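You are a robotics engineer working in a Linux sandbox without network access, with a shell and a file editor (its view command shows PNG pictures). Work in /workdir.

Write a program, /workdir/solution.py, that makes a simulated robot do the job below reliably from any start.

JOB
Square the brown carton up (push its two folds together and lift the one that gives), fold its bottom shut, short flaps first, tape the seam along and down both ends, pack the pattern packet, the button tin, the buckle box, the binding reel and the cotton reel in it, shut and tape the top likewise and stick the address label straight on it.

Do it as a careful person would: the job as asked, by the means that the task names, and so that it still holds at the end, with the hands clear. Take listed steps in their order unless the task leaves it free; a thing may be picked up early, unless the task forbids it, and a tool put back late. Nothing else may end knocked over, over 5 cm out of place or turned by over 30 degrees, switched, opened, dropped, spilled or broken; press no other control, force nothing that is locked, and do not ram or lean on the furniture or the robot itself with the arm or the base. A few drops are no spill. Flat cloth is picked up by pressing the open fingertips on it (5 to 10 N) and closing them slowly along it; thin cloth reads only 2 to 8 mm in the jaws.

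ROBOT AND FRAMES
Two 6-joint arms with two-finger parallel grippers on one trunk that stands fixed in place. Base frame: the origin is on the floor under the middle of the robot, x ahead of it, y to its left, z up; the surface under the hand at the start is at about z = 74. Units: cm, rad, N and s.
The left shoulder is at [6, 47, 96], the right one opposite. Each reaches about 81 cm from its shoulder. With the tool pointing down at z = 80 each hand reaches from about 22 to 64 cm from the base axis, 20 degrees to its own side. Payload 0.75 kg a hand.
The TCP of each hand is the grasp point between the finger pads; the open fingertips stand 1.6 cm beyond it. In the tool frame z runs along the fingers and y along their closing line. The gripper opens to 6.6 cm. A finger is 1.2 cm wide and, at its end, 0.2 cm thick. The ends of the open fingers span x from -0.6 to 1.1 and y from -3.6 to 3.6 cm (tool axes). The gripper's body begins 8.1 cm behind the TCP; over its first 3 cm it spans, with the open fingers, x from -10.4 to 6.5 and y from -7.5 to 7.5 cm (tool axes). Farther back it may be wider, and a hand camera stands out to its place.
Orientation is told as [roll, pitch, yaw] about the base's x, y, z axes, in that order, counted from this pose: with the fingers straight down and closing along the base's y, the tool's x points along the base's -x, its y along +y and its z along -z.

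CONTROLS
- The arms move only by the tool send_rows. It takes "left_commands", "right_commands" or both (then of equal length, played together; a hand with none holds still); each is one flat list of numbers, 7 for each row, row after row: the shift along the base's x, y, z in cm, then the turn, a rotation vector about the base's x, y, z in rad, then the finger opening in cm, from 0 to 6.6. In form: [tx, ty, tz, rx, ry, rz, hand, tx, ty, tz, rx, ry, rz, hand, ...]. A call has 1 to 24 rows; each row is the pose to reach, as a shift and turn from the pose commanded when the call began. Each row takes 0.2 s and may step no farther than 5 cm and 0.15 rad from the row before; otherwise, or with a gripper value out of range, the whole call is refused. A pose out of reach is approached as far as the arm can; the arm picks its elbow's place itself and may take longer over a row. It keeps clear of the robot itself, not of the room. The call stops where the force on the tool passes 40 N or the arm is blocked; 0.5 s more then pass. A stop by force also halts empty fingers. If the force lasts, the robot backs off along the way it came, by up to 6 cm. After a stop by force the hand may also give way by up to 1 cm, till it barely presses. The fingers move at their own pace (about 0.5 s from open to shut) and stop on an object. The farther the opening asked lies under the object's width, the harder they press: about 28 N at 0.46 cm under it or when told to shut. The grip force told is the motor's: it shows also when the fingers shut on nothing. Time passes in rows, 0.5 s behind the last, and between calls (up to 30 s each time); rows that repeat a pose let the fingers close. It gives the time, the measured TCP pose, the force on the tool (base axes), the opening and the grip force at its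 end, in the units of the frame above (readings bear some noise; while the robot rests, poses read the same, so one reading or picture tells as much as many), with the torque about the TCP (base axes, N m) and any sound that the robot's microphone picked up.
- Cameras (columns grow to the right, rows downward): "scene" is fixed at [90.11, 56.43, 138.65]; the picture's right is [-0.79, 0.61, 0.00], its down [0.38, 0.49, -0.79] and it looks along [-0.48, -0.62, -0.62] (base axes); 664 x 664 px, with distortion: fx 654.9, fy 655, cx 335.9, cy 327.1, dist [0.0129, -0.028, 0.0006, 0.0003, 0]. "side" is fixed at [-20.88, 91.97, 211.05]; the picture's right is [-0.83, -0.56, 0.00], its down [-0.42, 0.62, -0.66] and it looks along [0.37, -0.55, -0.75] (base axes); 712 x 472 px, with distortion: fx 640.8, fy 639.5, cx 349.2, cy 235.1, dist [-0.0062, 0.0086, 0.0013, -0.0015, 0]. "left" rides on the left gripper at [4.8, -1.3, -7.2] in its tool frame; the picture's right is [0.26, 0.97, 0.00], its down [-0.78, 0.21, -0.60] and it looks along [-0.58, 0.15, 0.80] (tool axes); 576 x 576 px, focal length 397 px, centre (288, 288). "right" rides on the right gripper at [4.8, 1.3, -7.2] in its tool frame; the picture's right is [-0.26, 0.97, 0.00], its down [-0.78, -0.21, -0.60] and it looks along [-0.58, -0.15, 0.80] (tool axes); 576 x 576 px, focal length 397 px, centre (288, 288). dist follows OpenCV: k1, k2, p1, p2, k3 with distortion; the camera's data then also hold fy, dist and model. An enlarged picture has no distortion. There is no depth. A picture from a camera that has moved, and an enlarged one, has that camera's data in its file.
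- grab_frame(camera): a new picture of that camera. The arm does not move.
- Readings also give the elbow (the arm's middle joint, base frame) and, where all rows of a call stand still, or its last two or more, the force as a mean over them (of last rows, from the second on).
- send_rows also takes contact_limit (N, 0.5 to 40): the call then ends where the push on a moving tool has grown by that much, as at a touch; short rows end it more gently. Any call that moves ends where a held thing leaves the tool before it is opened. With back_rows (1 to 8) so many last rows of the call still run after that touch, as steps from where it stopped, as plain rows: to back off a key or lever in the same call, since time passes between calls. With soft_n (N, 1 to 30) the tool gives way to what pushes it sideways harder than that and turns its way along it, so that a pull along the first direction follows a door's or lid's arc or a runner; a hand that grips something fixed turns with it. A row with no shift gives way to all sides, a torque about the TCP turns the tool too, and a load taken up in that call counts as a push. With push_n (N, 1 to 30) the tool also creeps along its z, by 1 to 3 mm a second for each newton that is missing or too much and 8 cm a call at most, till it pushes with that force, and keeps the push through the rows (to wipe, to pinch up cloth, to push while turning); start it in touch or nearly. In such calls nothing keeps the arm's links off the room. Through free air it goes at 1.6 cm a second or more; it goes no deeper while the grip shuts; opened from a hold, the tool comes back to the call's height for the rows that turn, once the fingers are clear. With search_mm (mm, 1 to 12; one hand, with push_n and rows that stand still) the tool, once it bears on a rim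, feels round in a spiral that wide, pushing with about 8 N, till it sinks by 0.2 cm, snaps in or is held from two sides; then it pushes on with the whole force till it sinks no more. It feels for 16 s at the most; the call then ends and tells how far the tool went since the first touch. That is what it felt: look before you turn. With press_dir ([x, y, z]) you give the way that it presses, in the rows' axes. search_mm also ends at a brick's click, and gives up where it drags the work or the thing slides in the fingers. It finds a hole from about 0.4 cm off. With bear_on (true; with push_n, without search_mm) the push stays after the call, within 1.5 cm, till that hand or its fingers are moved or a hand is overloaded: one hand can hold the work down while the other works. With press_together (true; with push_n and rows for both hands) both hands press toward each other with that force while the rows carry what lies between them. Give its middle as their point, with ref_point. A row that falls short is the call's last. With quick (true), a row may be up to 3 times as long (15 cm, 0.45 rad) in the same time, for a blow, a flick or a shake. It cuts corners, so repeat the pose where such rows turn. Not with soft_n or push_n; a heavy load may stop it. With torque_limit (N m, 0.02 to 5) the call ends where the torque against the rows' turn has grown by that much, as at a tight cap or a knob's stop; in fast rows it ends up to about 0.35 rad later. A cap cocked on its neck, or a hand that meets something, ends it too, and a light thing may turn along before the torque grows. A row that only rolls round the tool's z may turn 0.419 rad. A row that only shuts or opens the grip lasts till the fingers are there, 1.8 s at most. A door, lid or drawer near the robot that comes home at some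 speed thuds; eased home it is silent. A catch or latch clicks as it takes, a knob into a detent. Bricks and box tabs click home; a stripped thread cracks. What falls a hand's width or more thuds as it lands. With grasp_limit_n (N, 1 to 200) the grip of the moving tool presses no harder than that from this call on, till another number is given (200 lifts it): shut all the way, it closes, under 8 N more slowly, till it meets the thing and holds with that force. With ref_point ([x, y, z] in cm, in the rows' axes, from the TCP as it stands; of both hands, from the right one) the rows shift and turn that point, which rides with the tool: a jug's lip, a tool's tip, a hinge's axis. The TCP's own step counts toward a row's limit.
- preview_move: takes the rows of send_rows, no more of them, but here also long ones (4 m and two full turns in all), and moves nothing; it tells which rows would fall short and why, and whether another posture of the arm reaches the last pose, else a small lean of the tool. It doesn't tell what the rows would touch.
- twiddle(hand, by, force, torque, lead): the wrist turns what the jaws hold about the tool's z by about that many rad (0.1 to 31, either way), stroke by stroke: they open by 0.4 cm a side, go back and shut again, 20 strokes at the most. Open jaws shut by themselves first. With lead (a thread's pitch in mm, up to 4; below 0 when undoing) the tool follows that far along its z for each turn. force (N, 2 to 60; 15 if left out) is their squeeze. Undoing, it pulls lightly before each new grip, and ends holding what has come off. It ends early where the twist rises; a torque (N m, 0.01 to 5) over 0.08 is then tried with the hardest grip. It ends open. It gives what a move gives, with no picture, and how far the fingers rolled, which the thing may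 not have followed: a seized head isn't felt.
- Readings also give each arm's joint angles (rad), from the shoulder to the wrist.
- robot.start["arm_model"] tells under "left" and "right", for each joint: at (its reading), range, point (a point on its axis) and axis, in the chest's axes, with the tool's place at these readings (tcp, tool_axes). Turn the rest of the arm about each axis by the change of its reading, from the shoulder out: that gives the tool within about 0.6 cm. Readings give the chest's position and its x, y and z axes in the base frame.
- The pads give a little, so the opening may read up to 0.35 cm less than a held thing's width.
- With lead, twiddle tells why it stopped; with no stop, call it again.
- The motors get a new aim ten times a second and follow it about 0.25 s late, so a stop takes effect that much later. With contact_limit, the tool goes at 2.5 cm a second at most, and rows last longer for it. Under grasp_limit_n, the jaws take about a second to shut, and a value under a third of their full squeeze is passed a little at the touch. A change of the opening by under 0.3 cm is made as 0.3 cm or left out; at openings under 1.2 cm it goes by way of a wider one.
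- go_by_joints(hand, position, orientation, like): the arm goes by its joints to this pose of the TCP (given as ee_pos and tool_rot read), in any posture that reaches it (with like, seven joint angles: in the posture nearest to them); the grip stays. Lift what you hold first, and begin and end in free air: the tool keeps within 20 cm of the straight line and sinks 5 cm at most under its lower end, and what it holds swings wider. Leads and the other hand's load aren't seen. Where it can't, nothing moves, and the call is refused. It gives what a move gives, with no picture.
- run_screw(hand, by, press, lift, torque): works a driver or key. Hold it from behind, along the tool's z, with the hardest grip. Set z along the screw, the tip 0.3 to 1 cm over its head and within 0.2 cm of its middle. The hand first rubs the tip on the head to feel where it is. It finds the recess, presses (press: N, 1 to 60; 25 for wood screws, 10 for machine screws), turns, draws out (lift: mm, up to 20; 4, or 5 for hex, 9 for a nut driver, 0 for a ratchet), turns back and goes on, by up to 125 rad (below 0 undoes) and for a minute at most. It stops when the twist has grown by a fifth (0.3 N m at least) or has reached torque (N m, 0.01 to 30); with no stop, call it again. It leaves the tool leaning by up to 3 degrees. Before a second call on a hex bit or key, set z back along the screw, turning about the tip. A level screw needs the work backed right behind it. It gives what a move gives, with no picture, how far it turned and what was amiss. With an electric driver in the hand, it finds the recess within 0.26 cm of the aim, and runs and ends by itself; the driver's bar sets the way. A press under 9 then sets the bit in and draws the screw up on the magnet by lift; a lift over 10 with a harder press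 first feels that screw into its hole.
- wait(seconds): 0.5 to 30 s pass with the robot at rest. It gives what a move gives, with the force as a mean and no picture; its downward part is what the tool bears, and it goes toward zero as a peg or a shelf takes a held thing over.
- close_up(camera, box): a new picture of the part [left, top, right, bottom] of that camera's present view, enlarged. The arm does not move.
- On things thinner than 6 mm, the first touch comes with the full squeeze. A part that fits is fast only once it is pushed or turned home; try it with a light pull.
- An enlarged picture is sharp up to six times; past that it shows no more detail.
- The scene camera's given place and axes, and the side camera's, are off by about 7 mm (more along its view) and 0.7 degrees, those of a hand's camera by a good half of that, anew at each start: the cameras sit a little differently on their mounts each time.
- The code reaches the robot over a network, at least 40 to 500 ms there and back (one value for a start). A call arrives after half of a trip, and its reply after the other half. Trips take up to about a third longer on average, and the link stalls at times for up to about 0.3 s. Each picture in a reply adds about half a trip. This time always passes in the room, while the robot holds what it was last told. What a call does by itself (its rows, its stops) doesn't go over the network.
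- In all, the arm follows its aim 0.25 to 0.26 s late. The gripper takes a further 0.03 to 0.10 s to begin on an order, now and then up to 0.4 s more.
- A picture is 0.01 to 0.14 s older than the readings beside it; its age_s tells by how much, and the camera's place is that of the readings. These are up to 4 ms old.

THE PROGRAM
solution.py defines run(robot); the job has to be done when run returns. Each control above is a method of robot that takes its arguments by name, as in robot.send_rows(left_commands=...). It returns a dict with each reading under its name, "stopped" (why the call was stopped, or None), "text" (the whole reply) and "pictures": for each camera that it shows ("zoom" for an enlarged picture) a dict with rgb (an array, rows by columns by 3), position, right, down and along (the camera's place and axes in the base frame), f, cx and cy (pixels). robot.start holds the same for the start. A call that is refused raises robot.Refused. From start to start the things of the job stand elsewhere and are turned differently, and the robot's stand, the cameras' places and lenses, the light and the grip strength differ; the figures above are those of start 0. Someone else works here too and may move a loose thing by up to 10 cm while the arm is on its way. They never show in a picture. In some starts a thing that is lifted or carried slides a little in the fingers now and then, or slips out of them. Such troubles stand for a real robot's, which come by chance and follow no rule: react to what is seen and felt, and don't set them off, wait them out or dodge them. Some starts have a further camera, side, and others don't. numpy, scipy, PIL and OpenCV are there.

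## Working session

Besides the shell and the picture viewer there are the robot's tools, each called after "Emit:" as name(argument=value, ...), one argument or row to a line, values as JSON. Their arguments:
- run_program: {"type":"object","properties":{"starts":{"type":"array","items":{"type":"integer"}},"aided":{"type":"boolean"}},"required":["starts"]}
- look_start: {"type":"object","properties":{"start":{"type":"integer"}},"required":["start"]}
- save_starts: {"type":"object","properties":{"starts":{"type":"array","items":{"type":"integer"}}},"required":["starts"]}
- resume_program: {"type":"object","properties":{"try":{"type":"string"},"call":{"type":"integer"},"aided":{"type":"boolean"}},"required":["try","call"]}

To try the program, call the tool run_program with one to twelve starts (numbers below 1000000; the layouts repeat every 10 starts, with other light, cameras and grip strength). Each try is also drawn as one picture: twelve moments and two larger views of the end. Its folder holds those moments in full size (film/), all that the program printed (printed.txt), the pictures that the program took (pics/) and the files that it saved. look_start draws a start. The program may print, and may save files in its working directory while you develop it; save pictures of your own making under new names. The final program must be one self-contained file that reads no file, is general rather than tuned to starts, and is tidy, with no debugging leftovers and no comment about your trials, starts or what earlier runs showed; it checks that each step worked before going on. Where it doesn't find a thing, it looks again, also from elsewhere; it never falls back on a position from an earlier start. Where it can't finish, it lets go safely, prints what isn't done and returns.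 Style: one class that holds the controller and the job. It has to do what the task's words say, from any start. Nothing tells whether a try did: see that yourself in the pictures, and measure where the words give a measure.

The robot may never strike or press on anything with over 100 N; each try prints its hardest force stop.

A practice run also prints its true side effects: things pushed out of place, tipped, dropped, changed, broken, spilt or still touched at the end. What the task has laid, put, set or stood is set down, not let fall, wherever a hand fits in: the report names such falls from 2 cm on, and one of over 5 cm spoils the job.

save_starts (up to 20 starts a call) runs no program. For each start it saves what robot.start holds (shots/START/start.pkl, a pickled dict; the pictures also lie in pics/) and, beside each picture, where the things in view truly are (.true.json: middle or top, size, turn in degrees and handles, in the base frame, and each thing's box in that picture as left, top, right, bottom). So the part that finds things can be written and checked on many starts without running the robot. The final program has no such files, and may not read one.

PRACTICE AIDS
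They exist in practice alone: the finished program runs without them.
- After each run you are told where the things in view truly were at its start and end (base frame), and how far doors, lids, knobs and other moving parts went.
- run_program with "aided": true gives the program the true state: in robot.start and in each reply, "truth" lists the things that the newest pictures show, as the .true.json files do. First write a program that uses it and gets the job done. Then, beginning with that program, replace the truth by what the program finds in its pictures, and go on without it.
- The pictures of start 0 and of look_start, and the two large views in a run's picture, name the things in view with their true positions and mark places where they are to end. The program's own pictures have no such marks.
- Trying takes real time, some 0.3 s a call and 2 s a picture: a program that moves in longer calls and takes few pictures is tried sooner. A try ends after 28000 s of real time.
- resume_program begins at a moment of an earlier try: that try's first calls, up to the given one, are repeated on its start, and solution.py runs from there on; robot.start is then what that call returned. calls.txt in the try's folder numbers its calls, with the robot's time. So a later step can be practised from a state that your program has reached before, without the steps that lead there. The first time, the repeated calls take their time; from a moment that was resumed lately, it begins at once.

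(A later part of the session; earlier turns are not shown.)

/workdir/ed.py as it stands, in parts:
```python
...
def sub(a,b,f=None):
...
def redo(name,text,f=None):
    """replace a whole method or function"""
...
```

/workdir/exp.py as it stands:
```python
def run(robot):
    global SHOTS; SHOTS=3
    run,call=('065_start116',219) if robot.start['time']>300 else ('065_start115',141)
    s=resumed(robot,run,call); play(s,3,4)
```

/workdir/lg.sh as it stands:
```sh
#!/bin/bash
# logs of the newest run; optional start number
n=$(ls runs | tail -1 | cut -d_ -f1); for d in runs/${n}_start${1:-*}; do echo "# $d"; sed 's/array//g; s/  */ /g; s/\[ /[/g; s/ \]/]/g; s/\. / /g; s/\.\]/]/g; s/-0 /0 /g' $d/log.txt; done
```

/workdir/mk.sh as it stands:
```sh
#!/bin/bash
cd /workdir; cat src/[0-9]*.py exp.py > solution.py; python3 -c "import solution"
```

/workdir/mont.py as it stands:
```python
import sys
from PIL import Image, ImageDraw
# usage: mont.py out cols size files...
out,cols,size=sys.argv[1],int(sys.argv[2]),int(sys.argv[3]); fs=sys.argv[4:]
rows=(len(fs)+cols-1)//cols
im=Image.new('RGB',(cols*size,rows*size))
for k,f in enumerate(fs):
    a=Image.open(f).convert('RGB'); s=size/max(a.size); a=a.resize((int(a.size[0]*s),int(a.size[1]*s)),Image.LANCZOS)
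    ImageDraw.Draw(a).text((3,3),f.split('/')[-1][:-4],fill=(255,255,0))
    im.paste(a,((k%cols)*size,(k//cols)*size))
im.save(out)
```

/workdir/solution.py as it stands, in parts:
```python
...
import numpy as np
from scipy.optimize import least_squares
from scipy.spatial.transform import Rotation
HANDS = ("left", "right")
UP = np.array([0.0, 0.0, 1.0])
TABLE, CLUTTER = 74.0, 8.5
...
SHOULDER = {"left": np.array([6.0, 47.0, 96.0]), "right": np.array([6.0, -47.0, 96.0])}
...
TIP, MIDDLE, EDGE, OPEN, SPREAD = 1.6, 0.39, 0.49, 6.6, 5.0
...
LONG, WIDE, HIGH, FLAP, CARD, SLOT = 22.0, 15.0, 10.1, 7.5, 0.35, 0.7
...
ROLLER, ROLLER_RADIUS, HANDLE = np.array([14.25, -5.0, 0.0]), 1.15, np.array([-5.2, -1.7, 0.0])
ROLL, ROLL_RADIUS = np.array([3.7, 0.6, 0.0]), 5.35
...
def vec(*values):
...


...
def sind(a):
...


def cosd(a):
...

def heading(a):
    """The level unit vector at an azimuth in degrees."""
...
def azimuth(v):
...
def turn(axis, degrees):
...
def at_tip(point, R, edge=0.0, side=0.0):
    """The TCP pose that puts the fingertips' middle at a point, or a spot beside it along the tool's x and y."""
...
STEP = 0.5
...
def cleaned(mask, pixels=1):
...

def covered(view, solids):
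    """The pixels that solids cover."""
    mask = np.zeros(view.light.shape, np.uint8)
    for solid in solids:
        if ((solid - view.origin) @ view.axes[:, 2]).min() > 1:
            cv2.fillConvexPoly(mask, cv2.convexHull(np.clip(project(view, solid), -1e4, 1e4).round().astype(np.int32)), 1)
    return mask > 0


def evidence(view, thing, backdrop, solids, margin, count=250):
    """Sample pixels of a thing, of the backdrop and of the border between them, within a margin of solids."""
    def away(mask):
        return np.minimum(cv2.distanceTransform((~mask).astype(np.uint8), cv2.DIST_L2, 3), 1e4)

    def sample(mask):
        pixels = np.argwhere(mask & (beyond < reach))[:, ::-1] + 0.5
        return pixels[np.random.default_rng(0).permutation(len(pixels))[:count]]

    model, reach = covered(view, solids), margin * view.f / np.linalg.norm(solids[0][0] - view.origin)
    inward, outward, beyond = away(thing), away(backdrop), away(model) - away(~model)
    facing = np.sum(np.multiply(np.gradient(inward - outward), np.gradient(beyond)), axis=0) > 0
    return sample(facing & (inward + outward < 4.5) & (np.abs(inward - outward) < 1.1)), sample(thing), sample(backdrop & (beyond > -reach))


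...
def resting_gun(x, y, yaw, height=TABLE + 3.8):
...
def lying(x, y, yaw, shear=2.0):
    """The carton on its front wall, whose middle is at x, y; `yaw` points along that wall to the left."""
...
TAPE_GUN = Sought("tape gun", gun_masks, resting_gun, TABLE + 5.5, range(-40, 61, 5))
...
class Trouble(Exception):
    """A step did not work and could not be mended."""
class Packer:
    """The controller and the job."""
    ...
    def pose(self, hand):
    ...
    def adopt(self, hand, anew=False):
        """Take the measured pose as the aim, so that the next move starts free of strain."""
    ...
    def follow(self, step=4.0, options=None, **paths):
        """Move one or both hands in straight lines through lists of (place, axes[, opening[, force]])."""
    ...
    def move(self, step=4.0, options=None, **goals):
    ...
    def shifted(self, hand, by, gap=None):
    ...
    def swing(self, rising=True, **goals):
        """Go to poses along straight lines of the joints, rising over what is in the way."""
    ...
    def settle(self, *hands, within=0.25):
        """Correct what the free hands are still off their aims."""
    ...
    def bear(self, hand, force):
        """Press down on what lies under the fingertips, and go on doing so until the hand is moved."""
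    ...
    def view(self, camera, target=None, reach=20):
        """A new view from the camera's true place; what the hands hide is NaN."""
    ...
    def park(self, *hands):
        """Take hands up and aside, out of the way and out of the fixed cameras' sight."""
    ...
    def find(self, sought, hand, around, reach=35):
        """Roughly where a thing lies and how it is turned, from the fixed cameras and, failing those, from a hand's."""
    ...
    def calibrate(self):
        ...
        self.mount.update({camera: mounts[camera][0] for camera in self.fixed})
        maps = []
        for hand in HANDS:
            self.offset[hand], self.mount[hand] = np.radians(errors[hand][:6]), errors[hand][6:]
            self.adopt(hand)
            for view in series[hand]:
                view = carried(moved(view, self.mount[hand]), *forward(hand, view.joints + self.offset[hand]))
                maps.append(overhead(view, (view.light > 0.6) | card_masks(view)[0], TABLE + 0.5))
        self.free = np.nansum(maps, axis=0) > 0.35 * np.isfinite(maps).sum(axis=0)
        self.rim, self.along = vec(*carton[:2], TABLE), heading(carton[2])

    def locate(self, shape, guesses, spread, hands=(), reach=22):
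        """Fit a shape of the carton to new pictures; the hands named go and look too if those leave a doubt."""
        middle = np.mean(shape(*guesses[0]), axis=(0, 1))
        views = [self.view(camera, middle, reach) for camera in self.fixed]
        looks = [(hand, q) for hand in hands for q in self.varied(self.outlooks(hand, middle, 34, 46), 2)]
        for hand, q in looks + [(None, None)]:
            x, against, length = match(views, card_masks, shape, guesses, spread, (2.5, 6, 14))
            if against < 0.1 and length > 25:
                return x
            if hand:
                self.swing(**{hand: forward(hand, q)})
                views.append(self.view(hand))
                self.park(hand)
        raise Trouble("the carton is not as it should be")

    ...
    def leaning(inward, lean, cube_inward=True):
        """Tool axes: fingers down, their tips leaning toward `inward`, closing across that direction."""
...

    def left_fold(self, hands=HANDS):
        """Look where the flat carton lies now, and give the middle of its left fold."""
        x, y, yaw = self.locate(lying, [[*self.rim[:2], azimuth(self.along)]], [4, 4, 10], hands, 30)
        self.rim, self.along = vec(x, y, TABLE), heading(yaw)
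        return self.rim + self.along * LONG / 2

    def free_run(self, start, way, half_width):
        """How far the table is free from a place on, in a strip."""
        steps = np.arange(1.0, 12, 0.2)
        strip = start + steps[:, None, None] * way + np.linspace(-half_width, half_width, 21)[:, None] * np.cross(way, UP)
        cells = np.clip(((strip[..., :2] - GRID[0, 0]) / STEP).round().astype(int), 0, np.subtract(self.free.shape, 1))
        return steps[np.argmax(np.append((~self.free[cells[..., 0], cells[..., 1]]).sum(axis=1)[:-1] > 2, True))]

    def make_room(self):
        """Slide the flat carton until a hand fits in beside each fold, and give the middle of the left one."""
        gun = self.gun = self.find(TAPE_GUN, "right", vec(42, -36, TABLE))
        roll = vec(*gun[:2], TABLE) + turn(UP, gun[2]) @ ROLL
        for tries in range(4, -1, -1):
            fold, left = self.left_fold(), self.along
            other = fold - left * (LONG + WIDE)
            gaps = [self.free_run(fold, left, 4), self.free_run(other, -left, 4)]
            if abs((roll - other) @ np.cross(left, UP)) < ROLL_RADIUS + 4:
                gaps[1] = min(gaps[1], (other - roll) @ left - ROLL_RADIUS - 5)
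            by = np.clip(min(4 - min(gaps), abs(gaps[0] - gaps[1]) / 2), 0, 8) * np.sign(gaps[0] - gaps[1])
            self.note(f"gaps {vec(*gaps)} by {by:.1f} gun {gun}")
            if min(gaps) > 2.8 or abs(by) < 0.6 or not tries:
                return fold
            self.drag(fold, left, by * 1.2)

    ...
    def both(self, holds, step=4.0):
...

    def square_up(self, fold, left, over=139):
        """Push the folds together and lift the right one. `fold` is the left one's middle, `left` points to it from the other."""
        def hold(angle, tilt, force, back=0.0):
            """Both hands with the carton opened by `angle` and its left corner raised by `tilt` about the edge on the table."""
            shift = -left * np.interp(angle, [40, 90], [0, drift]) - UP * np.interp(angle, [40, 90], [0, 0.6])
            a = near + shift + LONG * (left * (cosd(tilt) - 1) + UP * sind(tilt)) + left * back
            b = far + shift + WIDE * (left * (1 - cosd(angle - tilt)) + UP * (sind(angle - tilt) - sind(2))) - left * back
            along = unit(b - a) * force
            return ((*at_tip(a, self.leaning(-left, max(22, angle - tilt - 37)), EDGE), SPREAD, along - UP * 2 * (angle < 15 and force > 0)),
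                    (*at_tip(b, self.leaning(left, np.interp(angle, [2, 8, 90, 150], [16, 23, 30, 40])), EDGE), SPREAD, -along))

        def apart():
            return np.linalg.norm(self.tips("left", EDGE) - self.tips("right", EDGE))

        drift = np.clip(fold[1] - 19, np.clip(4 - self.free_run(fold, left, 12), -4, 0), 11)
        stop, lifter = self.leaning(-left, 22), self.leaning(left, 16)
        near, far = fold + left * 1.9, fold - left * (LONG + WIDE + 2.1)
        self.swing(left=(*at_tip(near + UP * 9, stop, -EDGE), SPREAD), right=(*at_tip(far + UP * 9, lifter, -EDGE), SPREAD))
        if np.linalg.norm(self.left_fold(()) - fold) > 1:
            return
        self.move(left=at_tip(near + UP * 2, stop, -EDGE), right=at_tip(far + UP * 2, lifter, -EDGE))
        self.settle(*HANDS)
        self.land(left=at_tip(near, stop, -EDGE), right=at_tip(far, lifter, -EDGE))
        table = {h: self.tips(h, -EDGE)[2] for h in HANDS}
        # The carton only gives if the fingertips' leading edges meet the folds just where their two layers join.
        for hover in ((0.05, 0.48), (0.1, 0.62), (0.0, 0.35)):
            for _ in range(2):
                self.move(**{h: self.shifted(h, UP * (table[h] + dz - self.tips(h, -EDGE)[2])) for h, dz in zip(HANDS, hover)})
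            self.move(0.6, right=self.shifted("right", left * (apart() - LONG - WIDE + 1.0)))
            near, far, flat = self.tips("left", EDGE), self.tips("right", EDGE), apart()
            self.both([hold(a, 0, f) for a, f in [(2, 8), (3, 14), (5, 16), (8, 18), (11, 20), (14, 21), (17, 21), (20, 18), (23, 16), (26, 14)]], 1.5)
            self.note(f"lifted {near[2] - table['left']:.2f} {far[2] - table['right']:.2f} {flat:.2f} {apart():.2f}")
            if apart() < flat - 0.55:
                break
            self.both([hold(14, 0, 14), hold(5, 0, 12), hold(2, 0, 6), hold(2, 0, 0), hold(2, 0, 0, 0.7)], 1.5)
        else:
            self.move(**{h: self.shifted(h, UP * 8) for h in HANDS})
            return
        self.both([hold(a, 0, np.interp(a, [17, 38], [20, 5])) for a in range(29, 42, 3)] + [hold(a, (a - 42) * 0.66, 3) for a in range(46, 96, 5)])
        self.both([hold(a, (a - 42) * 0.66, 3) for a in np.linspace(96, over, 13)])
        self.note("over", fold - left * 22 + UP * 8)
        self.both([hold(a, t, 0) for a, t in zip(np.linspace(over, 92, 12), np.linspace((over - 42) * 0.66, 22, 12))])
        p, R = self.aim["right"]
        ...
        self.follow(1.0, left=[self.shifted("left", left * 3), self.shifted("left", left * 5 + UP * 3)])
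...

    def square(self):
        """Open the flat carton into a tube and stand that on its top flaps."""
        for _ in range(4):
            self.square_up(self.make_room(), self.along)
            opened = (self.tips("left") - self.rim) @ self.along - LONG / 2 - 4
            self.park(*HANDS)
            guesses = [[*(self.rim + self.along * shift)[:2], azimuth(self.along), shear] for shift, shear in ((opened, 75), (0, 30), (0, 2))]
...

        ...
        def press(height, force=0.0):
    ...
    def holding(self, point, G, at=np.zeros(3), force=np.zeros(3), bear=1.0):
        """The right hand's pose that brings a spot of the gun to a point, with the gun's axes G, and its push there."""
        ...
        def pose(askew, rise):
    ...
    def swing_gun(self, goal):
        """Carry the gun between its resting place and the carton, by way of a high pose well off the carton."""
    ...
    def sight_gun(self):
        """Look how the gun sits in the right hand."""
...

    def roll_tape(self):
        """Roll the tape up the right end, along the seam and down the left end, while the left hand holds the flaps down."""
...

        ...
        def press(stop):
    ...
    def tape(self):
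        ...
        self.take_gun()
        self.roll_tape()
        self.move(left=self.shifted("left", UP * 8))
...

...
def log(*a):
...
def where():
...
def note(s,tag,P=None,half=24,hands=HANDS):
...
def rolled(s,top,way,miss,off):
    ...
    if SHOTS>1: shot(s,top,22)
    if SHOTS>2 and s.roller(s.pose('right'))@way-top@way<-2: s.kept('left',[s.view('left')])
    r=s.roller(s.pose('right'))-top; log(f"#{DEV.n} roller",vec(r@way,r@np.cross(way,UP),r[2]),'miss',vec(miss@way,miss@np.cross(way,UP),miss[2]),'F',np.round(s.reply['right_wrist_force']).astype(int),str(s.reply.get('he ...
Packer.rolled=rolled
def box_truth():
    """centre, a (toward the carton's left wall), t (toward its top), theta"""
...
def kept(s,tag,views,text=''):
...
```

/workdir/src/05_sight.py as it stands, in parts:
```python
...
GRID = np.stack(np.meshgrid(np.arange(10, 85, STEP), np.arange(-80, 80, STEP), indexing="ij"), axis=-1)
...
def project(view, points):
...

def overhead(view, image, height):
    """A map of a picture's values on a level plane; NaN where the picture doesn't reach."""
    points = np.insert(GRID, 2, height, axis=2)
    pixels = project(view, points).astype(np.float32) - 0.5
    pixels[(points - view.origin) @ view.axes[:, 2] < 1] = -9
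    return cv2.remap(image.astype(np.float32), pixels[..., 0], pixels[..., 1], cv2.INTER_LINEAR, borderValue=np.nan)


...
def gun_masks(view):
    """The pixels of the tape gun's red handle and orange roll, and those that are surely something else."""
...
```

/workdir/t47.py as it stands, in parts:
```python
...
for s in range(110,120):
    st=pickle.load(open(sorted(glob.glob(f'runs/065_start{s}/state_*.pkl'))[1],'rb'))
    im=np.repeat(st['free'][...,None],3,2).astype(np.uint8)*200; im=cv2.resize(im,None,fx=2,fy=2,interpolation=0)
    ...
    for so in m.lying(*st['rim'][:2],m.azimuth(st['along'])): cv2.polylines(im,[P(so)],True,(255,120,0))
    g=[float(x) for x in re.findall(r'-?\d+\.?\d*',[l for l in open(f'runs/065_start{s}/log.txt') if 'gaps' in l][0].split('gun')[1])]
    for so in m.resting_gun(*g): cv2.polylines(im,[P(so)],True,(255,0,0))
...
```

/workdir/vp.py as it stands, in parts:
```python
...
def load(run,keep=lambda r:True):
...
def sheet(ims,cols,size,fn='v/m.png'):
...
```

Emit:
resume_program(
  try="065_start115",
  call=141,
  aided=true,
)

```text
start 115: the program ran to its end; ended at 372 s after 107 calls; force stops 0; side effects: none; picture: runs/066_start115/film.png
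truly, at the start (base frame, cm): brown carton middle [37.2, 15.5, 74.2], turned -90.0 degrees; pattern packet middle [43.7, 44.4, 75.9], turned 98.0 degrees; brown carton inside top [32.7, 15.5, 81.8], turned -90.0 degrees; button tin middle [53.1, 40.5, 76.1], turned 94.0 degrees; buckle box middle [52.6, 49.5, 76.0], turned 86.0 degrees; binding reel middle [61.7, 41.0, 76.0], turned 94.0 degrees; cotton reel middle [61.2, 50.0, 77.4], turned 94.0 degrees; address label middle [51.3, -39.7, 82.4], turned -91.0 degrees; brown carton back wall middle [37.1, 0.5, 75.1], turned to 178.0 degrees (shut 90.0, open 0.0); brown carton right wall middle [37.1, -3.0, 74.4], turned to 2.0 degrees (shut 90.0, open 0.0); brown carton back bottom flap middle [28.2, 0.6, 75.1], turned to 0.0 degrees (shut 90.0, open 0.0); brown carton back top flap middle [46.0, 0.4, 75.1], turned to 0.0 degrees (shut 90.0, open 0.0); brown carton right top flap middle [45.6, -3.1, 74.4], turned to -0.0 degrees (shut 90.0, open 0.0); brown carton front bottom flap middle [28.3, 15.5, 74.2], turned to 0.0 degrees (shut 90.0, open 0.0); brown carton left wall middle [37.2, 19.0, 74.8], turned to 2.0 degrees (shut 90.0, open 0.0); brown carton front top flap middle [46.1, 15.4, 74.2], turned to 0.0 degrees (shut 90.0, open 0.0)
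truly, at the end (base frame, cm): brown carton middle [35.1, -13.0, 86.6], turned -24.0 degrees; pattern packet middle [43.7, 44.4, 75.9], turned 98.0 degrees; brown carton inside top [38.3, -6.0, 91.1], turned -24.0 degrees; button tin middle [53.1, 40.5, 76.1], turned 94.0 degrees; buckle box middle [52.6, 49.5, 76.0], turned 86.0 degrees; binding reel middle [61.7, 41.0, 76.0], turned 94.0 degrees; cotton reel middle [61.2, 50.0, 77.4], turned 94.0 degrees; address label middle [51.3, -39.7, 82.4], turned -91.0 degrees; label feeder middle [53.9, -39.7, 78.6], turned -91.0 degrees; goods board middle [54.5, 45.1, 74.4], turned 94.0 degrees; packing tool board middle [48.8, -32.9, 74.4], turned -91.0 degrees; red tape gun middle [49.0, -26.7, 77.8], turned 10.0 degrees
truly, parts that move: brown carton back wall turns from 90 (shut) to 0 (open) degrees: 178 at the start, 45 to 178 on the way, 92.6 at the end; brown carton right wall turns from 90 (shut) to 0 (open) degrees: 2 at the start, 2 to 135 on the way, 87.4 at the end; brown carton back bottom flap turns from 90 (shut) to 0 (open) degrees: 0 at the start, -5.5 to 90.3 on the way, 90.3 at the end; brown carton back top flap turns from 90 (shut) to 0 (open) degrees: 0 at the start, -6.5 to 1.9 on the way, -6 at the end; brown carton right top flap turns from 90 (shut) to 0 (open) degrees: -0 at the start, -0 to -0 on the way, -0 at the end; brown carton front bottom flap turns from 90 (shut) to 0 (open) degrees: 0 at the start, -0.8 to 90.4 on the way, 90.3 at the end; brown carton left wall turns from 90 (shut) to 0 (open) degrees: 2 at the start, 2 to 135 on the way, 87.4 at the end; brown carton front top flap turns from 90 (shut) to 0 (open) degrees: 0 at the start, 0 to 7.2 on the way, 0.3 at the end
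```

```bash
cd /workdir; ./lg.sh | cut -c1-200
```

```text
# runs/066_start115
== #141 tape the bottom t237 real488
#143 fit [37.6 -6.9 153.7 93.4 90 90 90 90] v2 0.01 L44 err[-0.6 -0.1 0 -1.4 0.9] th=88 B[f90 b90 l90 r90] C[38.1 -6.8 86.6] y155
#147 fit [47.9 -26.7 10.8 78.1] v3 0.04 L77 gun err[-0.6 0.1 0.3] tilt 0/0 yaw 9.0
#150 gun gap 2.16 q [0.6 0.4 2.4 -2.6 0.5 -0.2]
#154 fit [51.5 -0.3 0.1] v3 0.10 L44 gun err[-0.5 0 -0.1] tilt 12/11 yaw 11.0
#159 fit [50.9 -1 -0.7] v3 0.08 L27 gun err[0.3 -0.4 0.6] tilt 88/90 yaw 155.0
#165 left 
#165 roller [-12.9 0 -5.4] miss [0 0 0] F [17 7 0] 
#168 left 
#168 roller [-12 0.2 -5.4] miss [0.6 -0.1 -0] F [18 5 -1] 
#171 left 
#171 roller [-11.5 0.1 -5.4] miss [1 -0.1 -0] F [18 5 0] 
#174 left 
#174 roller [-11 0 -3.7] miss [1.6 -0.1 -0] F [5 -2 -9] rip
#177 left 
#177 roller [-10.6 -0.1 -1.4] miss [2 -0.1 -0] F [-10 -9 -9] rip
#180 left 
#180 roller [-10.4 0 2.6] miss [2 -0.1 -0] F [0 0 -9] 
#183 left 
#183 roller [-9.5 -0.2 2.2] miss [0.6 0 -0] F [14 8 1] 
#186 fit [51.3 -0.4 -0.8] v3 0.11 L30 gun err[-0.6 -0.6 0.7] tilt 91/92 yaw 31.0
#189 left 
#189 roller [-10 0.2 1.5] miss [0.6 -0.1 0.5] F [-4 -3 4] rip
#192 left 
#192 roller [-7.5 0.2 1.5] miss [0.6 -0.2 0.3] F [6 4 11] rip
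#195 left 
#195 roller [-3.4 0.2 1.4] miss [0.6 -0.2 0.2] F [6 4 10] rip
#200 roller [3.5 -0.1 1] miss [0.6 -0.2 -0.2] F [2 1 6] rip, rip
#202 roller [9.2 -0.4 -0.1] miss [0.6 0 -1.4] F [2 -9 2] rip, rip
#204 roller [14.9 -0.6 -2.9] miss [0.6 0.4 -2.8] F [3 -11 -6] rip
#206 roller [14 0.2 -1.8] miss [0.6 0.3 0.2] F [0 -2 -2] 
#208 roller [11.5 0.2 -0.8] miss [-0.8 0.2 1.3] F [-5 15 -3] 
#210 roller [10.8 0.1 0.2] miss [-1.9 0.1 2.3] F [-7 14 -4] rip
#212 roller [10.3 0.2 1] miss [-2.3 0 2.5] F [-7 15 -4] 
#214 roller [10.2 -0.1 -0.4] miss [-2.3 0 2.5] F [-7 13 -3] rip
#216 roller [10.2 0 -2.9] miss [-2.3 0 2.6] F [-8 4 0] rip
#218 roller [17 0.1 -1.4] miss [-2.3 0 2.6] F [-1 0 -9] 
 !! #219 roll:1211 heard:snap
#220 roller [19.3 0 4.9] miss [0 0 0] F [0 -9 -10] snap
#222 roller [8.1 -0.1 10.9] miss [0 0.1 0] F [0 1 -9] 
#230 fit [50.7 -0.6 -0.7] v3 0.14 L34 gun err[-0.6 0.3 0.9] tilt 11/9 yaw 7.0
#234 gun down le[-0.2 -0.3 -0.1]F[4 1 1] re[0.7 -0.1 0.8]F[-7 -5 19] th=87 B[f90 r90] C[38.6 -6.1 86.6] y156
#240 fit [38.2 -6.3 155 93.9 90 90 90 90] v2 0.01 L60 
#248 tape [([2, 3, 3]), ([8, 9, 9, 8, 9, 8, 8, 8, 8, 8, 9, 8, 9, 9, 9, 9, 9]), ([10, 9, 9])]
== #248 end t372 real915
```

```bash
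cd /workdir; ls runs/066_start115/pics | grep png | tail -48 | tr '\n' ' '; cd runs/066_start115/pics; L=$(ls *_left.png | tail -11 | head -10 | sed -n '1p;4p;7p;10p'); Z=$(ls *_zoom.png | tail -19 | sed -n '5,12p'); cd /workdir; python3 mont.py v/m.png 4 420 $(for f in $L $Z; do echo runs/066_start115/pics/$f; done)
```

```text
189_right.png 190_zoom.png 191_zoom.png 196_zoom.png 197_left.png 199_zoom.png 200_left.png 202_zoom.png 203_left.png 205_zoom.png 206_left.png 209_zoom.png 210_left.png 212_zoom.png 213_left.png 215_zoom.png 216_left.png 217_right.png 218_zoom.png 219_zoom.png 221_zoom.png 222_left.png 224_zoom.png 225_left.png 227_zoom.png 228_left.png 234_zoom.png 236_zoom.png 238_zoom.png 241_zoom.png 243_zoom.png 245_zoom.png 247_zoom.png 249_zoom.png 251_zoom.png 253_zoom.png 255_zoom.png 258_zoom.png 264_right.png 265_zoom.png 266_zoom.png 271_zoom.png 276_zoom.png 277_zoom.png 278_zoom.png 279_zoom.png 282_left.png 285_right.png 
```

View /workdir/v/m.png

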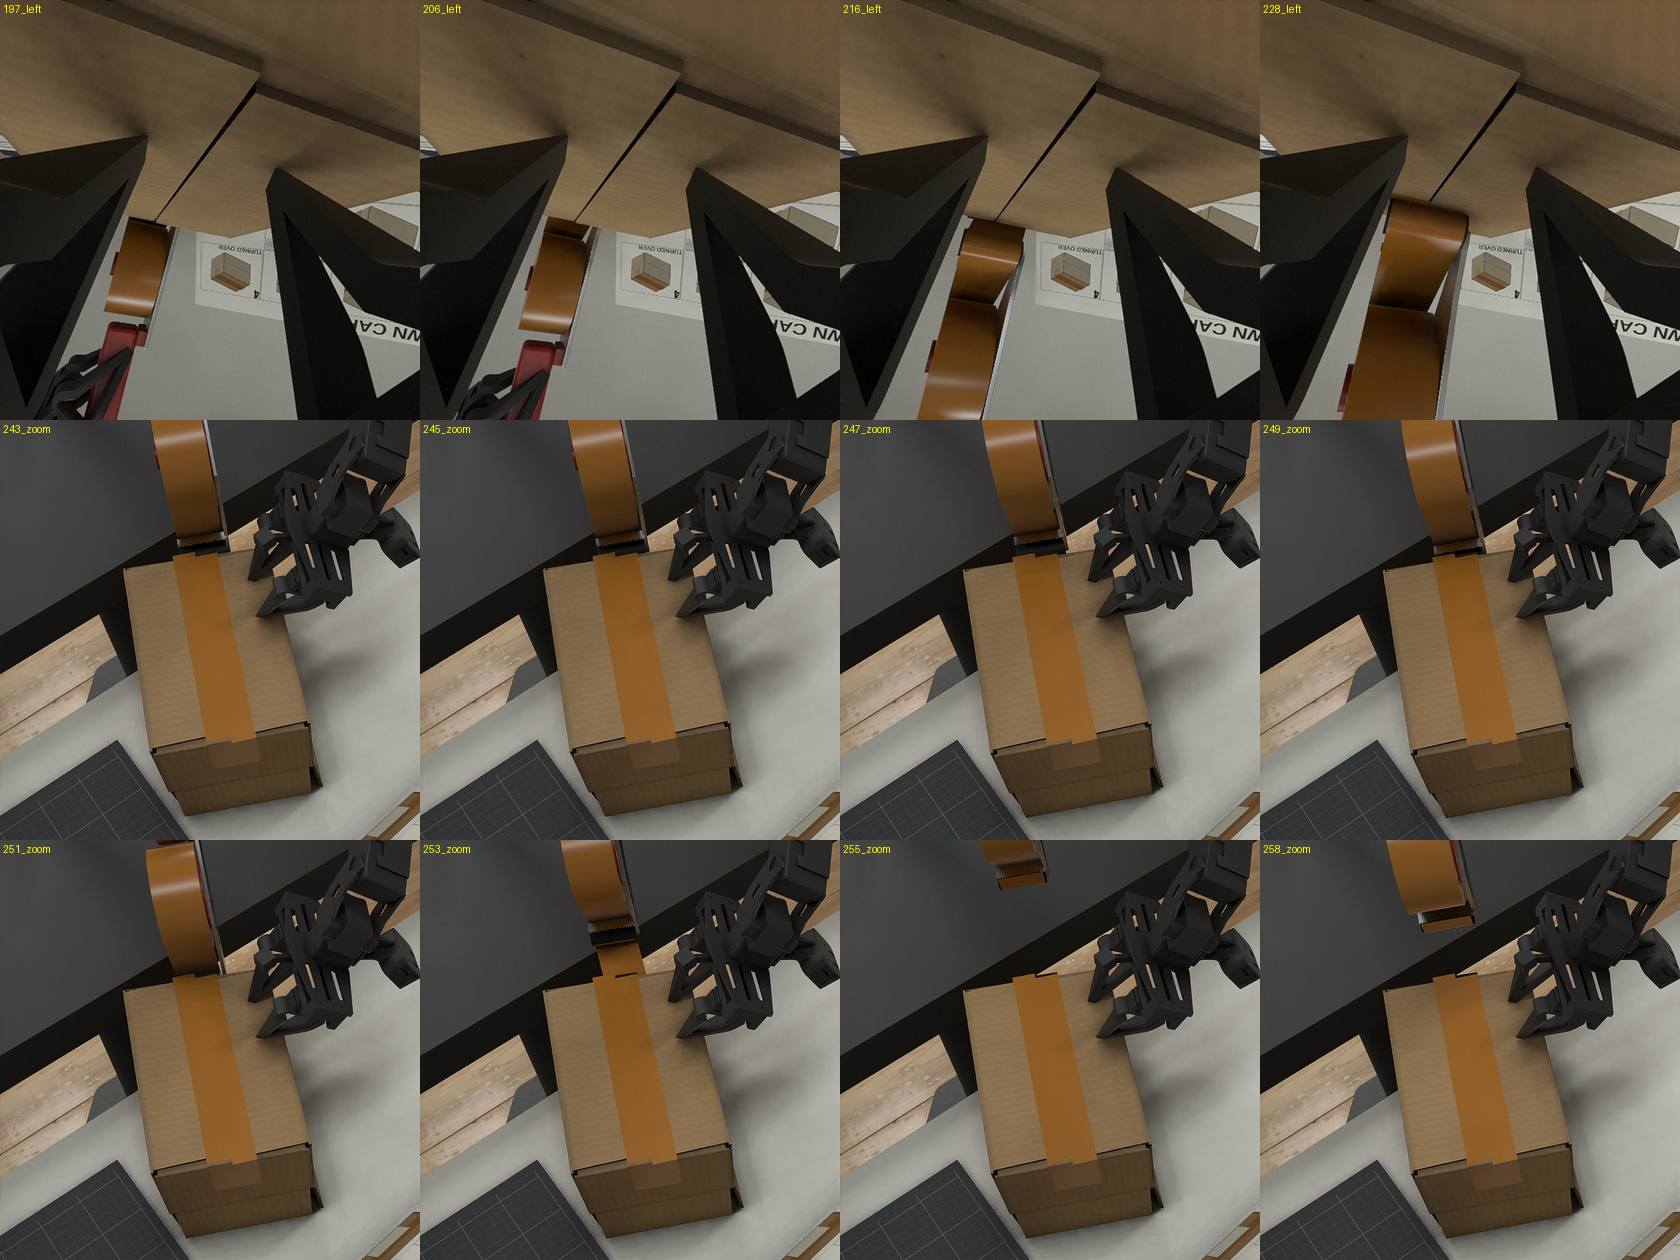

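```bash
cd /workdir; export PYTHONPATH=/workdir:$PYTHONPATH; cat >> src/05_sight.py <<'E'
E
cat > /tmp/e.py <<'E'
from ed import *
sub('''def overhead(view, image, height):
    """A map of a picture's values on a level plane; NaN where the picture doesn't reach."""
    points = np.insert(GRID, 2, height, axis=2)
    pixels = project(view, points).astype(np.float32) - 0.5
    pixels[(points - view.origin) @ view.axes[:, 2] < 1] = -9
    return cv2.remap(image.astype(np.float32), pixels[..., 0], pixels[..., 1], cv2.INTER_LINEAR, borderValue=np.nan)
''','''def sampled(view, image, points):
    """A picture's values at rows and columns of points; NaN where the picture doesn't reach."""
    pixels = project(view, points).astype(np.float32) - 0.5
    pixels[(points - view.origin) @ view.axes[:, 2] < 1] = -9
    return cv2.remap(image.astype(np.float32), pixels[..., 0], pixels[..., 1], cv2.INTER_LINEAR, borderValue=np.nan)


def overhead(view, image, height):
    """A map of a picture's values on a level plane."""
    return sampled(view, image, np.insert(GRID, 2, height, axis=2))


def stripe(view, image, line, across, width):
    """How far beside a line of points a stripe of some width runs that is higher than its sides, and by how much it is."""
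    aside, half = np.arange(-6, 6.01, 0.05), width / 2
    strip = sampled(view, image, line[:, None] + aside[:, None] * across)
    rises = np.nan_to_num(strip[:, 6:] - strip[:, :-6]).mean(axis=0)
    height = np.interp(aside - half, aside[3:-3], rises) - np.interp(aside + half, aside[3:-3], rises)
    best = np.argmax(np.where(np.abs(aside) < 3.2, height, -9))
    return aside[best], height[best]
''')
E
python3 /tmp/e.py; ./mk.sh; cat > t48.py <<'E'
from vp import *
from solution import vec,UP,turn,heading
import sys,re
run=sys.argv[1]; R=load(run,lambda r:r['tag']=='left'); st=pickle.load(open(sorted(glob.glob(f'runs/{run}/state_*.pkl'))[-1],'rb'))
L={int(l.split()[0][1:]):[float(x) for x in re.findall(r'-?\d+\.?\d*',l)][1:4] for l in open(f'runs/{run}/log.txt') if 'roller' in l}
ims=[]
for r in R:
    v=r['views'][0]; top=r['rim']+UP*0.25; way=r['along']; ac=np.cross(way,UP); a,b,z=L[r['n']]; roller=top+way*a+UP*z-ac*b
    seam=m.stripe(v,-np.log(v.light),top+np.outer(np.linspace(3,8,12)+max(a,-12),way),ac,0.3)
    near=m.stripe(v,-np.log(v.light),top+np.outer(np.linspace(2,7,12),way),ac,0.3)
    t,bk=m.gun_masks(v); img=np.where(np.isnan(v.light),np.nan,v.red+v.yellow/2)
    ro=m.stripe(v,img,roller+np.outer(np.linspace(0,2,6),UP),ac,4.8)
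    g=r['truth'].get('red tape gun'); m.DEV.truth=r['truth']; bt=m.box_truth()
    print(r['n'],L[r['n']],'seam %.2f %.2f'%seam,'near %.2f %.2f'%near,'roller %.2f %.2f'%ro,'=> true offset %.2f'%(-b+ro[0]-seam[0]), '' if bt is None else 'truth seam %.2f'%((bt[0]+bt[1]*np.sign(bt[1]@way)*(a+5.5)-top)@ac))
    im=v.rgb.copy()
    for p in [top+way*x+ac*seam[0] for x in np.linspace(3,8,4)+max(a,-12)]+[roller+ac*(ro[0]+d)+UP*u for d in(-2.4,2.4) for u in (0,2)]: cv2.circle(im,tuple(m.project(v,p).astype(int)),2,(0,255,0),-1)
    ims.append(im[170:450,120:400])
sheet(ims,5,330)
E
python3 t48.py 066_start115
```

```text
165 [-12.9, 0.0, -5.4] seam -0.05 1.38 near -0.15 4.10 roller 0.20 0.06 => true offset 0.25 truth seam 0.21
168 [-12.0, 0.2, -5.4] seam -0.05 1.36 near -0.15 4.12 roller 0.40 0.07 => true offset 0.25 truth seam 0.20
171 [-11.5, 0.1, -5.4] seam -0.05 1.51 near -0.15 3.96 roller 0.30 0.07 => true offset 0.25 truth seam 0.20
174 [-11.0, -0.0, -3.7] seam -0.05 1.53 near -0.15 3.98 roller -0.55 0.06 => true offset -0.50 truth seam 0.39
177 [-10.6, -0.1, -1.4] seam -0.05 1.56 near -0.15 3.92 roller -0.40 0.14 => true offset -0.25 truth seam 0.38
180 [-10.4, 0.0, 2.6] seam -0.10 1.57 near -0.20 3.76 roller 0.15 0.83 => true offset 0.25 truth seam 0.19
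183 [-9.5, -0.2, 2.2] seam -0.05 1.62 near -0.15 4.02 roller -0.10 0.87 => true offset 0.15 truth seam 0.18
189 [-10.0, 0.2, 1.5] seam -0.10 1.74 near -0.15 3.78 roller 0.35 0.88 => true offset 0.25 truth seam 0.19
192 [-7.5, 0.2, 1.5] seam -0.10 2.14 near -0.15 3.86 roller 0.35 0.64 => true offset 0.25 truth seam 0.17
195 [-3.4, 0.2, 1.4] seam -0.20 3.19 near -0.20 4.10 roller 0.35 0.71 => true offset 0.35 truth seam 0.22
```

View /workdir/v/m.png

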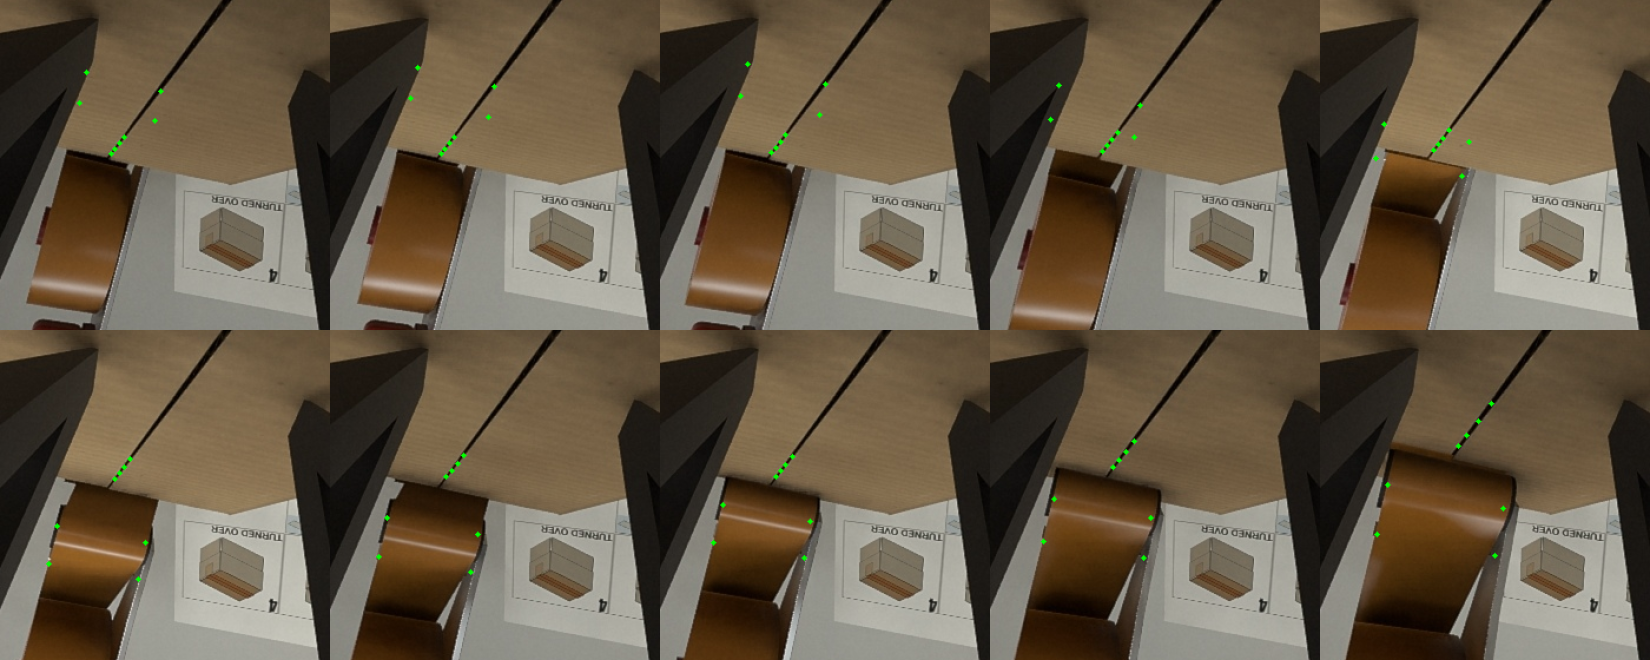

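```bash
cd /workdir; export PYTHONPATH=/workdir:$PYTHONPATH
cat > /tmp/e.py <<'E'
from ed import *
redo('roll_tape','''
    def roll_tape(self, bare):
        """Roll the tape up the right end, along the seam and down the left end, while the left hand holds the flaps down."""
        top, way = self.rim + UP * 0.25, self.along
        across, half, miss = np.cross(way, UP), LONG / 2 + CARD, np.zeros(3)

        def on(a, z, facing, lean, force=0.0, clear=0.0):
            """The roller at the carton's outline, `a` along and `z` above the top's middle; the handle leans ahead by `lean`."""
            normal = UP * cosd(facing) + way * sind(facing)
            nose = -UP * cosd(lean) - way * sind(lean)
            G = np.column_stack([nose, np.cross(nose, across), -across])
            return self.holding(top + way * a + UP * z + normal * (ROLLER_RADIUS + clear) + miss, G, ROLLER, -normal * force)

        def roll(*stops):
            """Pass the stops, and make up for what the gun gives in the grip as it swings about the handle."""
            self.follow(1.0, right=[on(*stop) for stop in stops])
            _, _, facing, _, force, *_ = stops[-1]
            normal, roller = UP * cosd(facing) + way * sind(facing), self.roller(self.pose("right"))
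            off = roller - self.roller(self.aim["right"])
            lag = off @ normal * (force > 0)
            miss[:] += (normal - UP * 0.8 * (facing > 0)) * np.clip(1.2 * lag, -1.4, 1.4) - across * ((roller - top) @ across) / 2
            self.rolled(top, way, miss, off)
            if np.linalg.norm(off) > 4 or np.abs(miss).max() > 4 or self.reply["right_finger_gap"] < 1.2:
                raise Trouble("the tape gun does not follow the carton")
            return lag

        def align():
            """From the left hand, see how far the roller is beside the seam, and make up for that."""
            view, roller = self.view("left"), self.roller(self.pose("right"))
            ahead = np.linspace(3, 8, 12) + max((roller - top) @ way, -half)
            seam, depth = stripe(view, -np.log(view.light), top + np.outer(ahead, way), across, 0.3)
            strip, height = stripe(view, view.red + view.yellow / 2, roller + np.outer(np.linspace(0, 2, 6), UP), across, 4.8)
            self.kept("left", [view], f"seam {seam:.2f} {depth:.2f} strip {strip:.2f} {height:.2f}")
            if height > 0.2 and depth > 0.4:
                top[:] += across * (seam - strip)

        def lay(facing, force, *spots):
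            """Press the roller on at one spot and roll it to the others; again and harder, until tape is heard to pay out."""
            for harder in (0, 2, 4):
                stops, heard = [(a, z, facing, lean, force + harder) for a, z, lean in spots], ""
                for _ in range(4):
                    if roll(stops[0]) > -0.45:
                        break
                for stop in stops[1:]:
                    roll(stop)
                    heard += self.reply.get("heard") or ""
                if "rip" in heard or not bare or harder == 4:
                    return "rip" in heard or not bare
                roll((*stops[-1][:4], 0, 2), (*stops[0][:4], 0, 2))

        self.swing_gun(on(-half, 2, -90, -10, 0, 3))
        self.sight_gun()
        self.move(right=on(-half, 2, -90, -10, 0, 2))
        self.settle("right")
        self.bear("left", 20)
        align()
        roll((-half, 1, -90, -10, 0, 2), (-half, -5.2, -90, -10, 0, 2), (-half, -5.2, -90, -10, 0, 1))
        lay(-90, 5, (-half, -5.2, -10), (-half, -3.5, -10), (-half, -1, -10))
        roll((-half, 1, -90, -10, 2), (-half, 2.5, -90, -8, 0))
        miss -= way * (miss @ way) * 0.7
        align()
        roll((1.2 - half, 0, 0, 0, 0, 1.3), (1.2 - half, 0, 0, 0, 0, 0.5))
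        if not lay(0, 9, (1.2 - half, 0, 0), (-7, 0, 8), (-3, 0, 10)):
            raise Trouble("the tape does not take on the seam")
        align()
        level = miss[2]
        self.move(left=self.shifted("left", UP * 4 + way * 3))
        self.settle("left")
        spot, R = self.rim + across * 6 + way * 4, self.leaning(-across, 32)
        self.follow(left=[(*at_tip(spot + UP * 4 + way * 3, R), OPEN), at_tip(spot + UP * 1.05, R)])
        self.bear("left", 20)
        lay(0, 9, (-2.5, 0, 12), (3, 0, 30), (half - 2.5, 0, 50))
        for beyond in (2.2, 3.4, 4.6):
            if roll((half + beyond, 0, 0, 55, 8)) < -1.45:
                break
        miss += UP * (level - miss[2]) + way * (beyond - 2.2 - miss @ way / 2)
        roll((half, -2.2, 90, 55, 0, 1))
        lay(90, 5, (half, -2.2, 55), (half, -3.7, 55), (half, -5.5, 55))
        roll((half, -5.5, 90, 50, 0, 3), (half, -4, 90, 40, 0, 7))
        miss[:] = 0
        roll((half, 5, 90, 30, 0, 7), (half - 6, 11, 90, 25, 0, 2))
''')
sub('''    if SHOTS>2 and s.roller(s.pose('right'))@way-top@way<-2: s.kept('left',[s.view('left')])
''','')
sub("self.roll_tape()","self.roll_tape(True)")
redo('left_fold','''
    def sight_flat(self, hands=HANDS):
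        """Look where the flat carton lies now: x, y and yaw."""
        place = self.locate(lying, [[*self.rim[:2], azimuth(self.along)]], [4, 4, 10], hands, 30)
        self.rim, self.along = vec(*place[:2], TABLE), heading(place[2])
        return place
''')
redo('free_run','''
    def crowding(self, place):
        """How badly the flat carton lies at a place: near the boards or the gun's roll, or with a long lever on an arm."""
        def beside(*spots):
            """Points given by how far they are along the carton and to either side of its middle line."""
            return vec(*place[:2], TABLE) + np.array([(a, side * b, 0) for a, b in spots for side in (-1, 1)]) @ turn(UP, place[2]).T

        left, right = LONG / 2, -LONG / 2 - WIDE
        edges = self.clearance(beside(*((a, b) for a in (left, right) for b in (4, 8, 12.5))))
        tips = self.clearance(beside((left + 2.3, 2.8), (right - 2.5, 2.8)))
        roll = np.linalg.norm(beside((right - 5.2, 1.5), (right - 5.2, 4.5))[:, :2] - self.gun[:2] - (turn(UP, self.gun[2]) @ ROLL)[:2], axis=1)
        levers = vec(*((place[:2] - SHOULDER[h][:2]) @ heading(place[2] - 90)[:2] for h in HANDS))
        return sum(weight * np.maximum(lack, 0).sum() for weight, lack in (
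            (4, 0.6 - edges), (1, 1.2 - tips), (2, ROLL_RADIUS + 1 - roll.min()), (0.3, levers - 40), (0.1, 28 - levers), (1, 37.5 - place[0])))
''')
redo('make_room','''
    def make_room(self):
        """Slide the flat carton to where a hand fits in beside each fold and both arms can push well."""
        self.gun = self.find(TAPE_GUN, "right", vec(42, -36, TABLE))
        steps = np.array([(x, y, 3 * yaw) for x in (-0.4, 0, 0.4) for y in (-0.4, 0, 0.4) for yaw in (-0.4, 0, 0.4)])
        for tries in range(3, -1, -1):
            place = better = self.sight_flat()
            while self.crowding(nearby := min(better + steps, key=lambda x: self.crowding(x) + 0.01 * np.abs(x - better).sum())) < self.crowding(better) - 0.03:
                better = nearby
            self.note(f"gaps {place} {self.crowding(place):.1f} -> {better} {self.crowding(better):.1f} gun {self.gun}")
            if self.crowding(place) - self.crowding(better) < 1 or not tries:
                return
            self.drag(place, place + (better - place) * 1.2)
            self.rim, self.along = vec(*better[:2], TABLE), heading(better[2])
''')
redo('drag','''
    def drag(self, start, end):
        """Slide the flat carton from one place to another with the fingertips of both hands on top of it."""
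        def touch(place, height, press=0.0, pull=0.0):
            hands = []
            for a, side in ((7, 1), (-21, -1)):
                spot, first, last = (vec(*x[:2], TABLE + height) + heading(x[2]) * a for x in (place, start, end))
                force = (last - first) / (np.linalg.norm(last - first) + 0.5) * pull - UP * press
                hands.append((*at_tip(spot, self.leaning(-heading(place[2]) * side, 15), -EDGE), OPEN, force))
            return hands

        self.swing(**{h: goal[:3] for h, goal in zip(HANDS, touch(start, 7))})
        self.both([touch(start, 1.3)], 1.5)
        self.both([touch(start, 1, 6)] + [touch(start + (end - start) * f, 1, 6, 3) for f in (0.2, 0.4, 0.6, 0.8, 1)], 1.0)
        self.both([touch(end, 1.3), touch(end, 9)])
        self.park(*HANDS)
''')
sub('''        self.free = np.nansum(maps, axis=0) > 0.35 * np.isfinite(maps).sum(axis=0)
''','''        free = (np.nansum(maps, axis=0) > 0.35 * np.isfinite(maps).sum(axis=0)) | (GRID[..., 0] < 32)
        free = cleaned(~cleaned(~free), 6)
        self.free = (distances(~free) - distances(free)) * STEP
''')
sub('''    def locate(self''','''    def clearance(self, points):
        """How far places on the table are from what lies on it beside the carton."""
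        return map_coordinates(self.free, ((points[:, :2] - GRID[0, 0]) / STEP).T, order=1, mode="nearest") - STEP / 2

    def locate(self''')
sub('''    def away(mask):
        return np.minimum(cv2.distanceTransform((~mask).astype(np.uint8), cv2.DIST_L2, 3), 1e4)

''','')
sub("away(thing), away(backdrop), away(model) - away(~model)","distances(thing), distances(backdrop), distances(model) - distances(~model)")
sub('''def covered(view''','''def distances(mask):
    """How far each pixel is from a mask."""
    return np.minimum(cv2.distanceTransform((~mask).astype(np.uint8), cv2.DIST_L2, 3), 1e4)


def covered(view''')
sub("from scipy.optimize","from scipy.ndimage import map_coordinates\nfrom scipy.optimize")
sub('''    def square_up(self, fold, left, over=139):
        """Push the folds together and lift the right one. `fold` is the left one's middle, `left` points to it from the other."""''','''    def square_up(self, over=139):
        """Push the folds together, lift the right one and bend the tube past square."""''')
sub('''        drift = np.clip(fold[1] - 19, np.clip(4 - self.free_run(fold, left, 12), -4, 0), 11)
''','''        fold, left = self.rim + self.along * LONG / 2, self.along
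        drift = np.clip(fold[1] - 19, np.clip(4 - self.clearance(fold + np.outer(range(-12, 13, 4), np.cross(left, UP))).min(), -4, 0), 11)
''')
sub('''        if np.linalg.norm(self.left_fold(()) - fold) > 1:
            return
''','''        if np.linalg.norm(self.sight_flat(())[:2] - (fold - left * LONG / 2)[:2]) > 1:
            return
''')
sub('''        table = {h: self.tips(h, -EDGE)[2] for h in HANDS}
''','''        table = {h: self.tips(h, -EDGE)[2] for h in HANDS}
        self.note(f"landed {table['left']:.2f} {table['right']:.2f} {self.reply['left_wrist_force'][2]} {self.reply['right_wrist_force'][2]}")
''')
sub('''            if apart() < flat - 0.55:
                break
            self.both([hold(14, 0, 14), hold(5, 0, 12), hold(2, 0, 6), hold(2, 0, 0), hold(2, 0, 0, 0.7)], 1.5)
        else:
            self.move(**{h: self.shifted(h, UP * 8) for h in HANDS})
            return
''','''            closer = flat - apart()
            if closer > 0.55:
                break
            self.both([hold(14, 0, 14), hold(5, 0, 12), hold(2, 0, 6), hold(2, 0, 0), hold(2, 0, 0, 0.7)], 1.5)
        if not 0.55 < closer < 3:
            for h in HANDS:
                self.adopt(h)
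            self.move(**{h: self.shifted(h, UP * 8) for h in HANDS})
            return
''')
sub('''            self.square_up(self.make_room(), self.along)
''','''            self.make_room()
            self.square_up()
''')
E
python3 /tmp/e.py; cat > t49.py <<'E'
from vp import *
from solution import *
import re
ims=[]
for s in range(110,120):
    st=pickle.load(open(sorted(glob.glob(f'runs/065_start{s}/state_*.pkl'))[1],'rb'))
    P=Packer.__new__(Packer); P.__dict__.update(st); free=st['free']|(GRID[...,0]<32); free=cleaned(~cleaned(~free),6); P.free=(distances(~free)-distances(free))*STEP
    im=np.repeat(free[...,None],3,2).astype(np.uint8)*200; im=cv2.resize(im,None,fx=2,fy=2,interpolation=0)
    H=lambda so:cv2.convexHull(((so[:,1::-1]-m.GRID[0,0,::-1])*4).round().astype(np.int32))
    g=P.gun=vec(*[float(x) for x in re.findall(r'-?\d+\.?\d*',[l for l in open(f'runs/065_start{s}/log.txt') if 'gaps' in l][0].split('gun')[1])])
    place=better=vec(*st['rim'][:2],azimuth(st['along']))
    steps = np.array([(x, y, 3 * yaw) for x in (-0.4, 0, 0.4) for y in (-0.4, 0, 0.4) for yaw in (-0.4, 0, 0.4)])
    while P.crowding(nearby := min(better + steps, key=lambda x: P.crowding(x) + 0.01 * np.abs(x - better).sum())) < P.crowding(better) - 0.03: better=nearby
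    print(s,place,round(P.crowding(place),1),better,round(P.crowding(better),1))
    for pl,c in((place,(255,120,0)),(better,(0,120,0))):
        for so in m.lying(*pl): cv2.polylines(im,[H(so)],True,c)
    for so in m.resting_gun(*g): cv2.polylines(im,[H(so)],True,(255,0,0))
    im=im[::-1,::-1][60:,120:-120].copy(); cv2.putText(im,str(s),(5,20),0,0.7,(0,255,0),2); ims.append(im)
ims+=[ims[0]*0]*2
cv2.imwrite('v/m.png',np.vstack([np.hstack(ims[i:i+4]) for i in range(0,12,4)])[...,::-1])
E
./mk.sh; python3 t49.py; python3 -V
```

```text
110 [40.2 -2.9 83.2] 0.9 [40.2 -2.5 83.2] 0.2
111 [44.1  0.1 81. ] 1.5 [42.5  1.3 85.8] 0.0
112 [ 33.6  10.4 101.5] 6.4 [37.6 12.4 94.3] 0.0
113 [43.   3.  89.5] 8.8 [41.   4.6 84.7] 0.0
114 [ 42.6   3.2 110.9] 6.3 [39.4  4.4 96.5] 0.0
115 [37.1 15.3 89. ] 0.4 [37.5 15.3 89. ] 0.0
116 [44.7 10.8 93.1] 4.4 [43.9  9.2 89.5] 0.0
117 [38.9 -0.  81.1] 7.1 [39.3  2.4 84.7] 0.0
118 [38.6 11.4 96.9] 0.2 [38.6 11.8 96.9] 0.0
119 [39.5 -5.6 72.9] 3.7 [39.1 -4.  83.7] 0.0
Python 3.13.15
```

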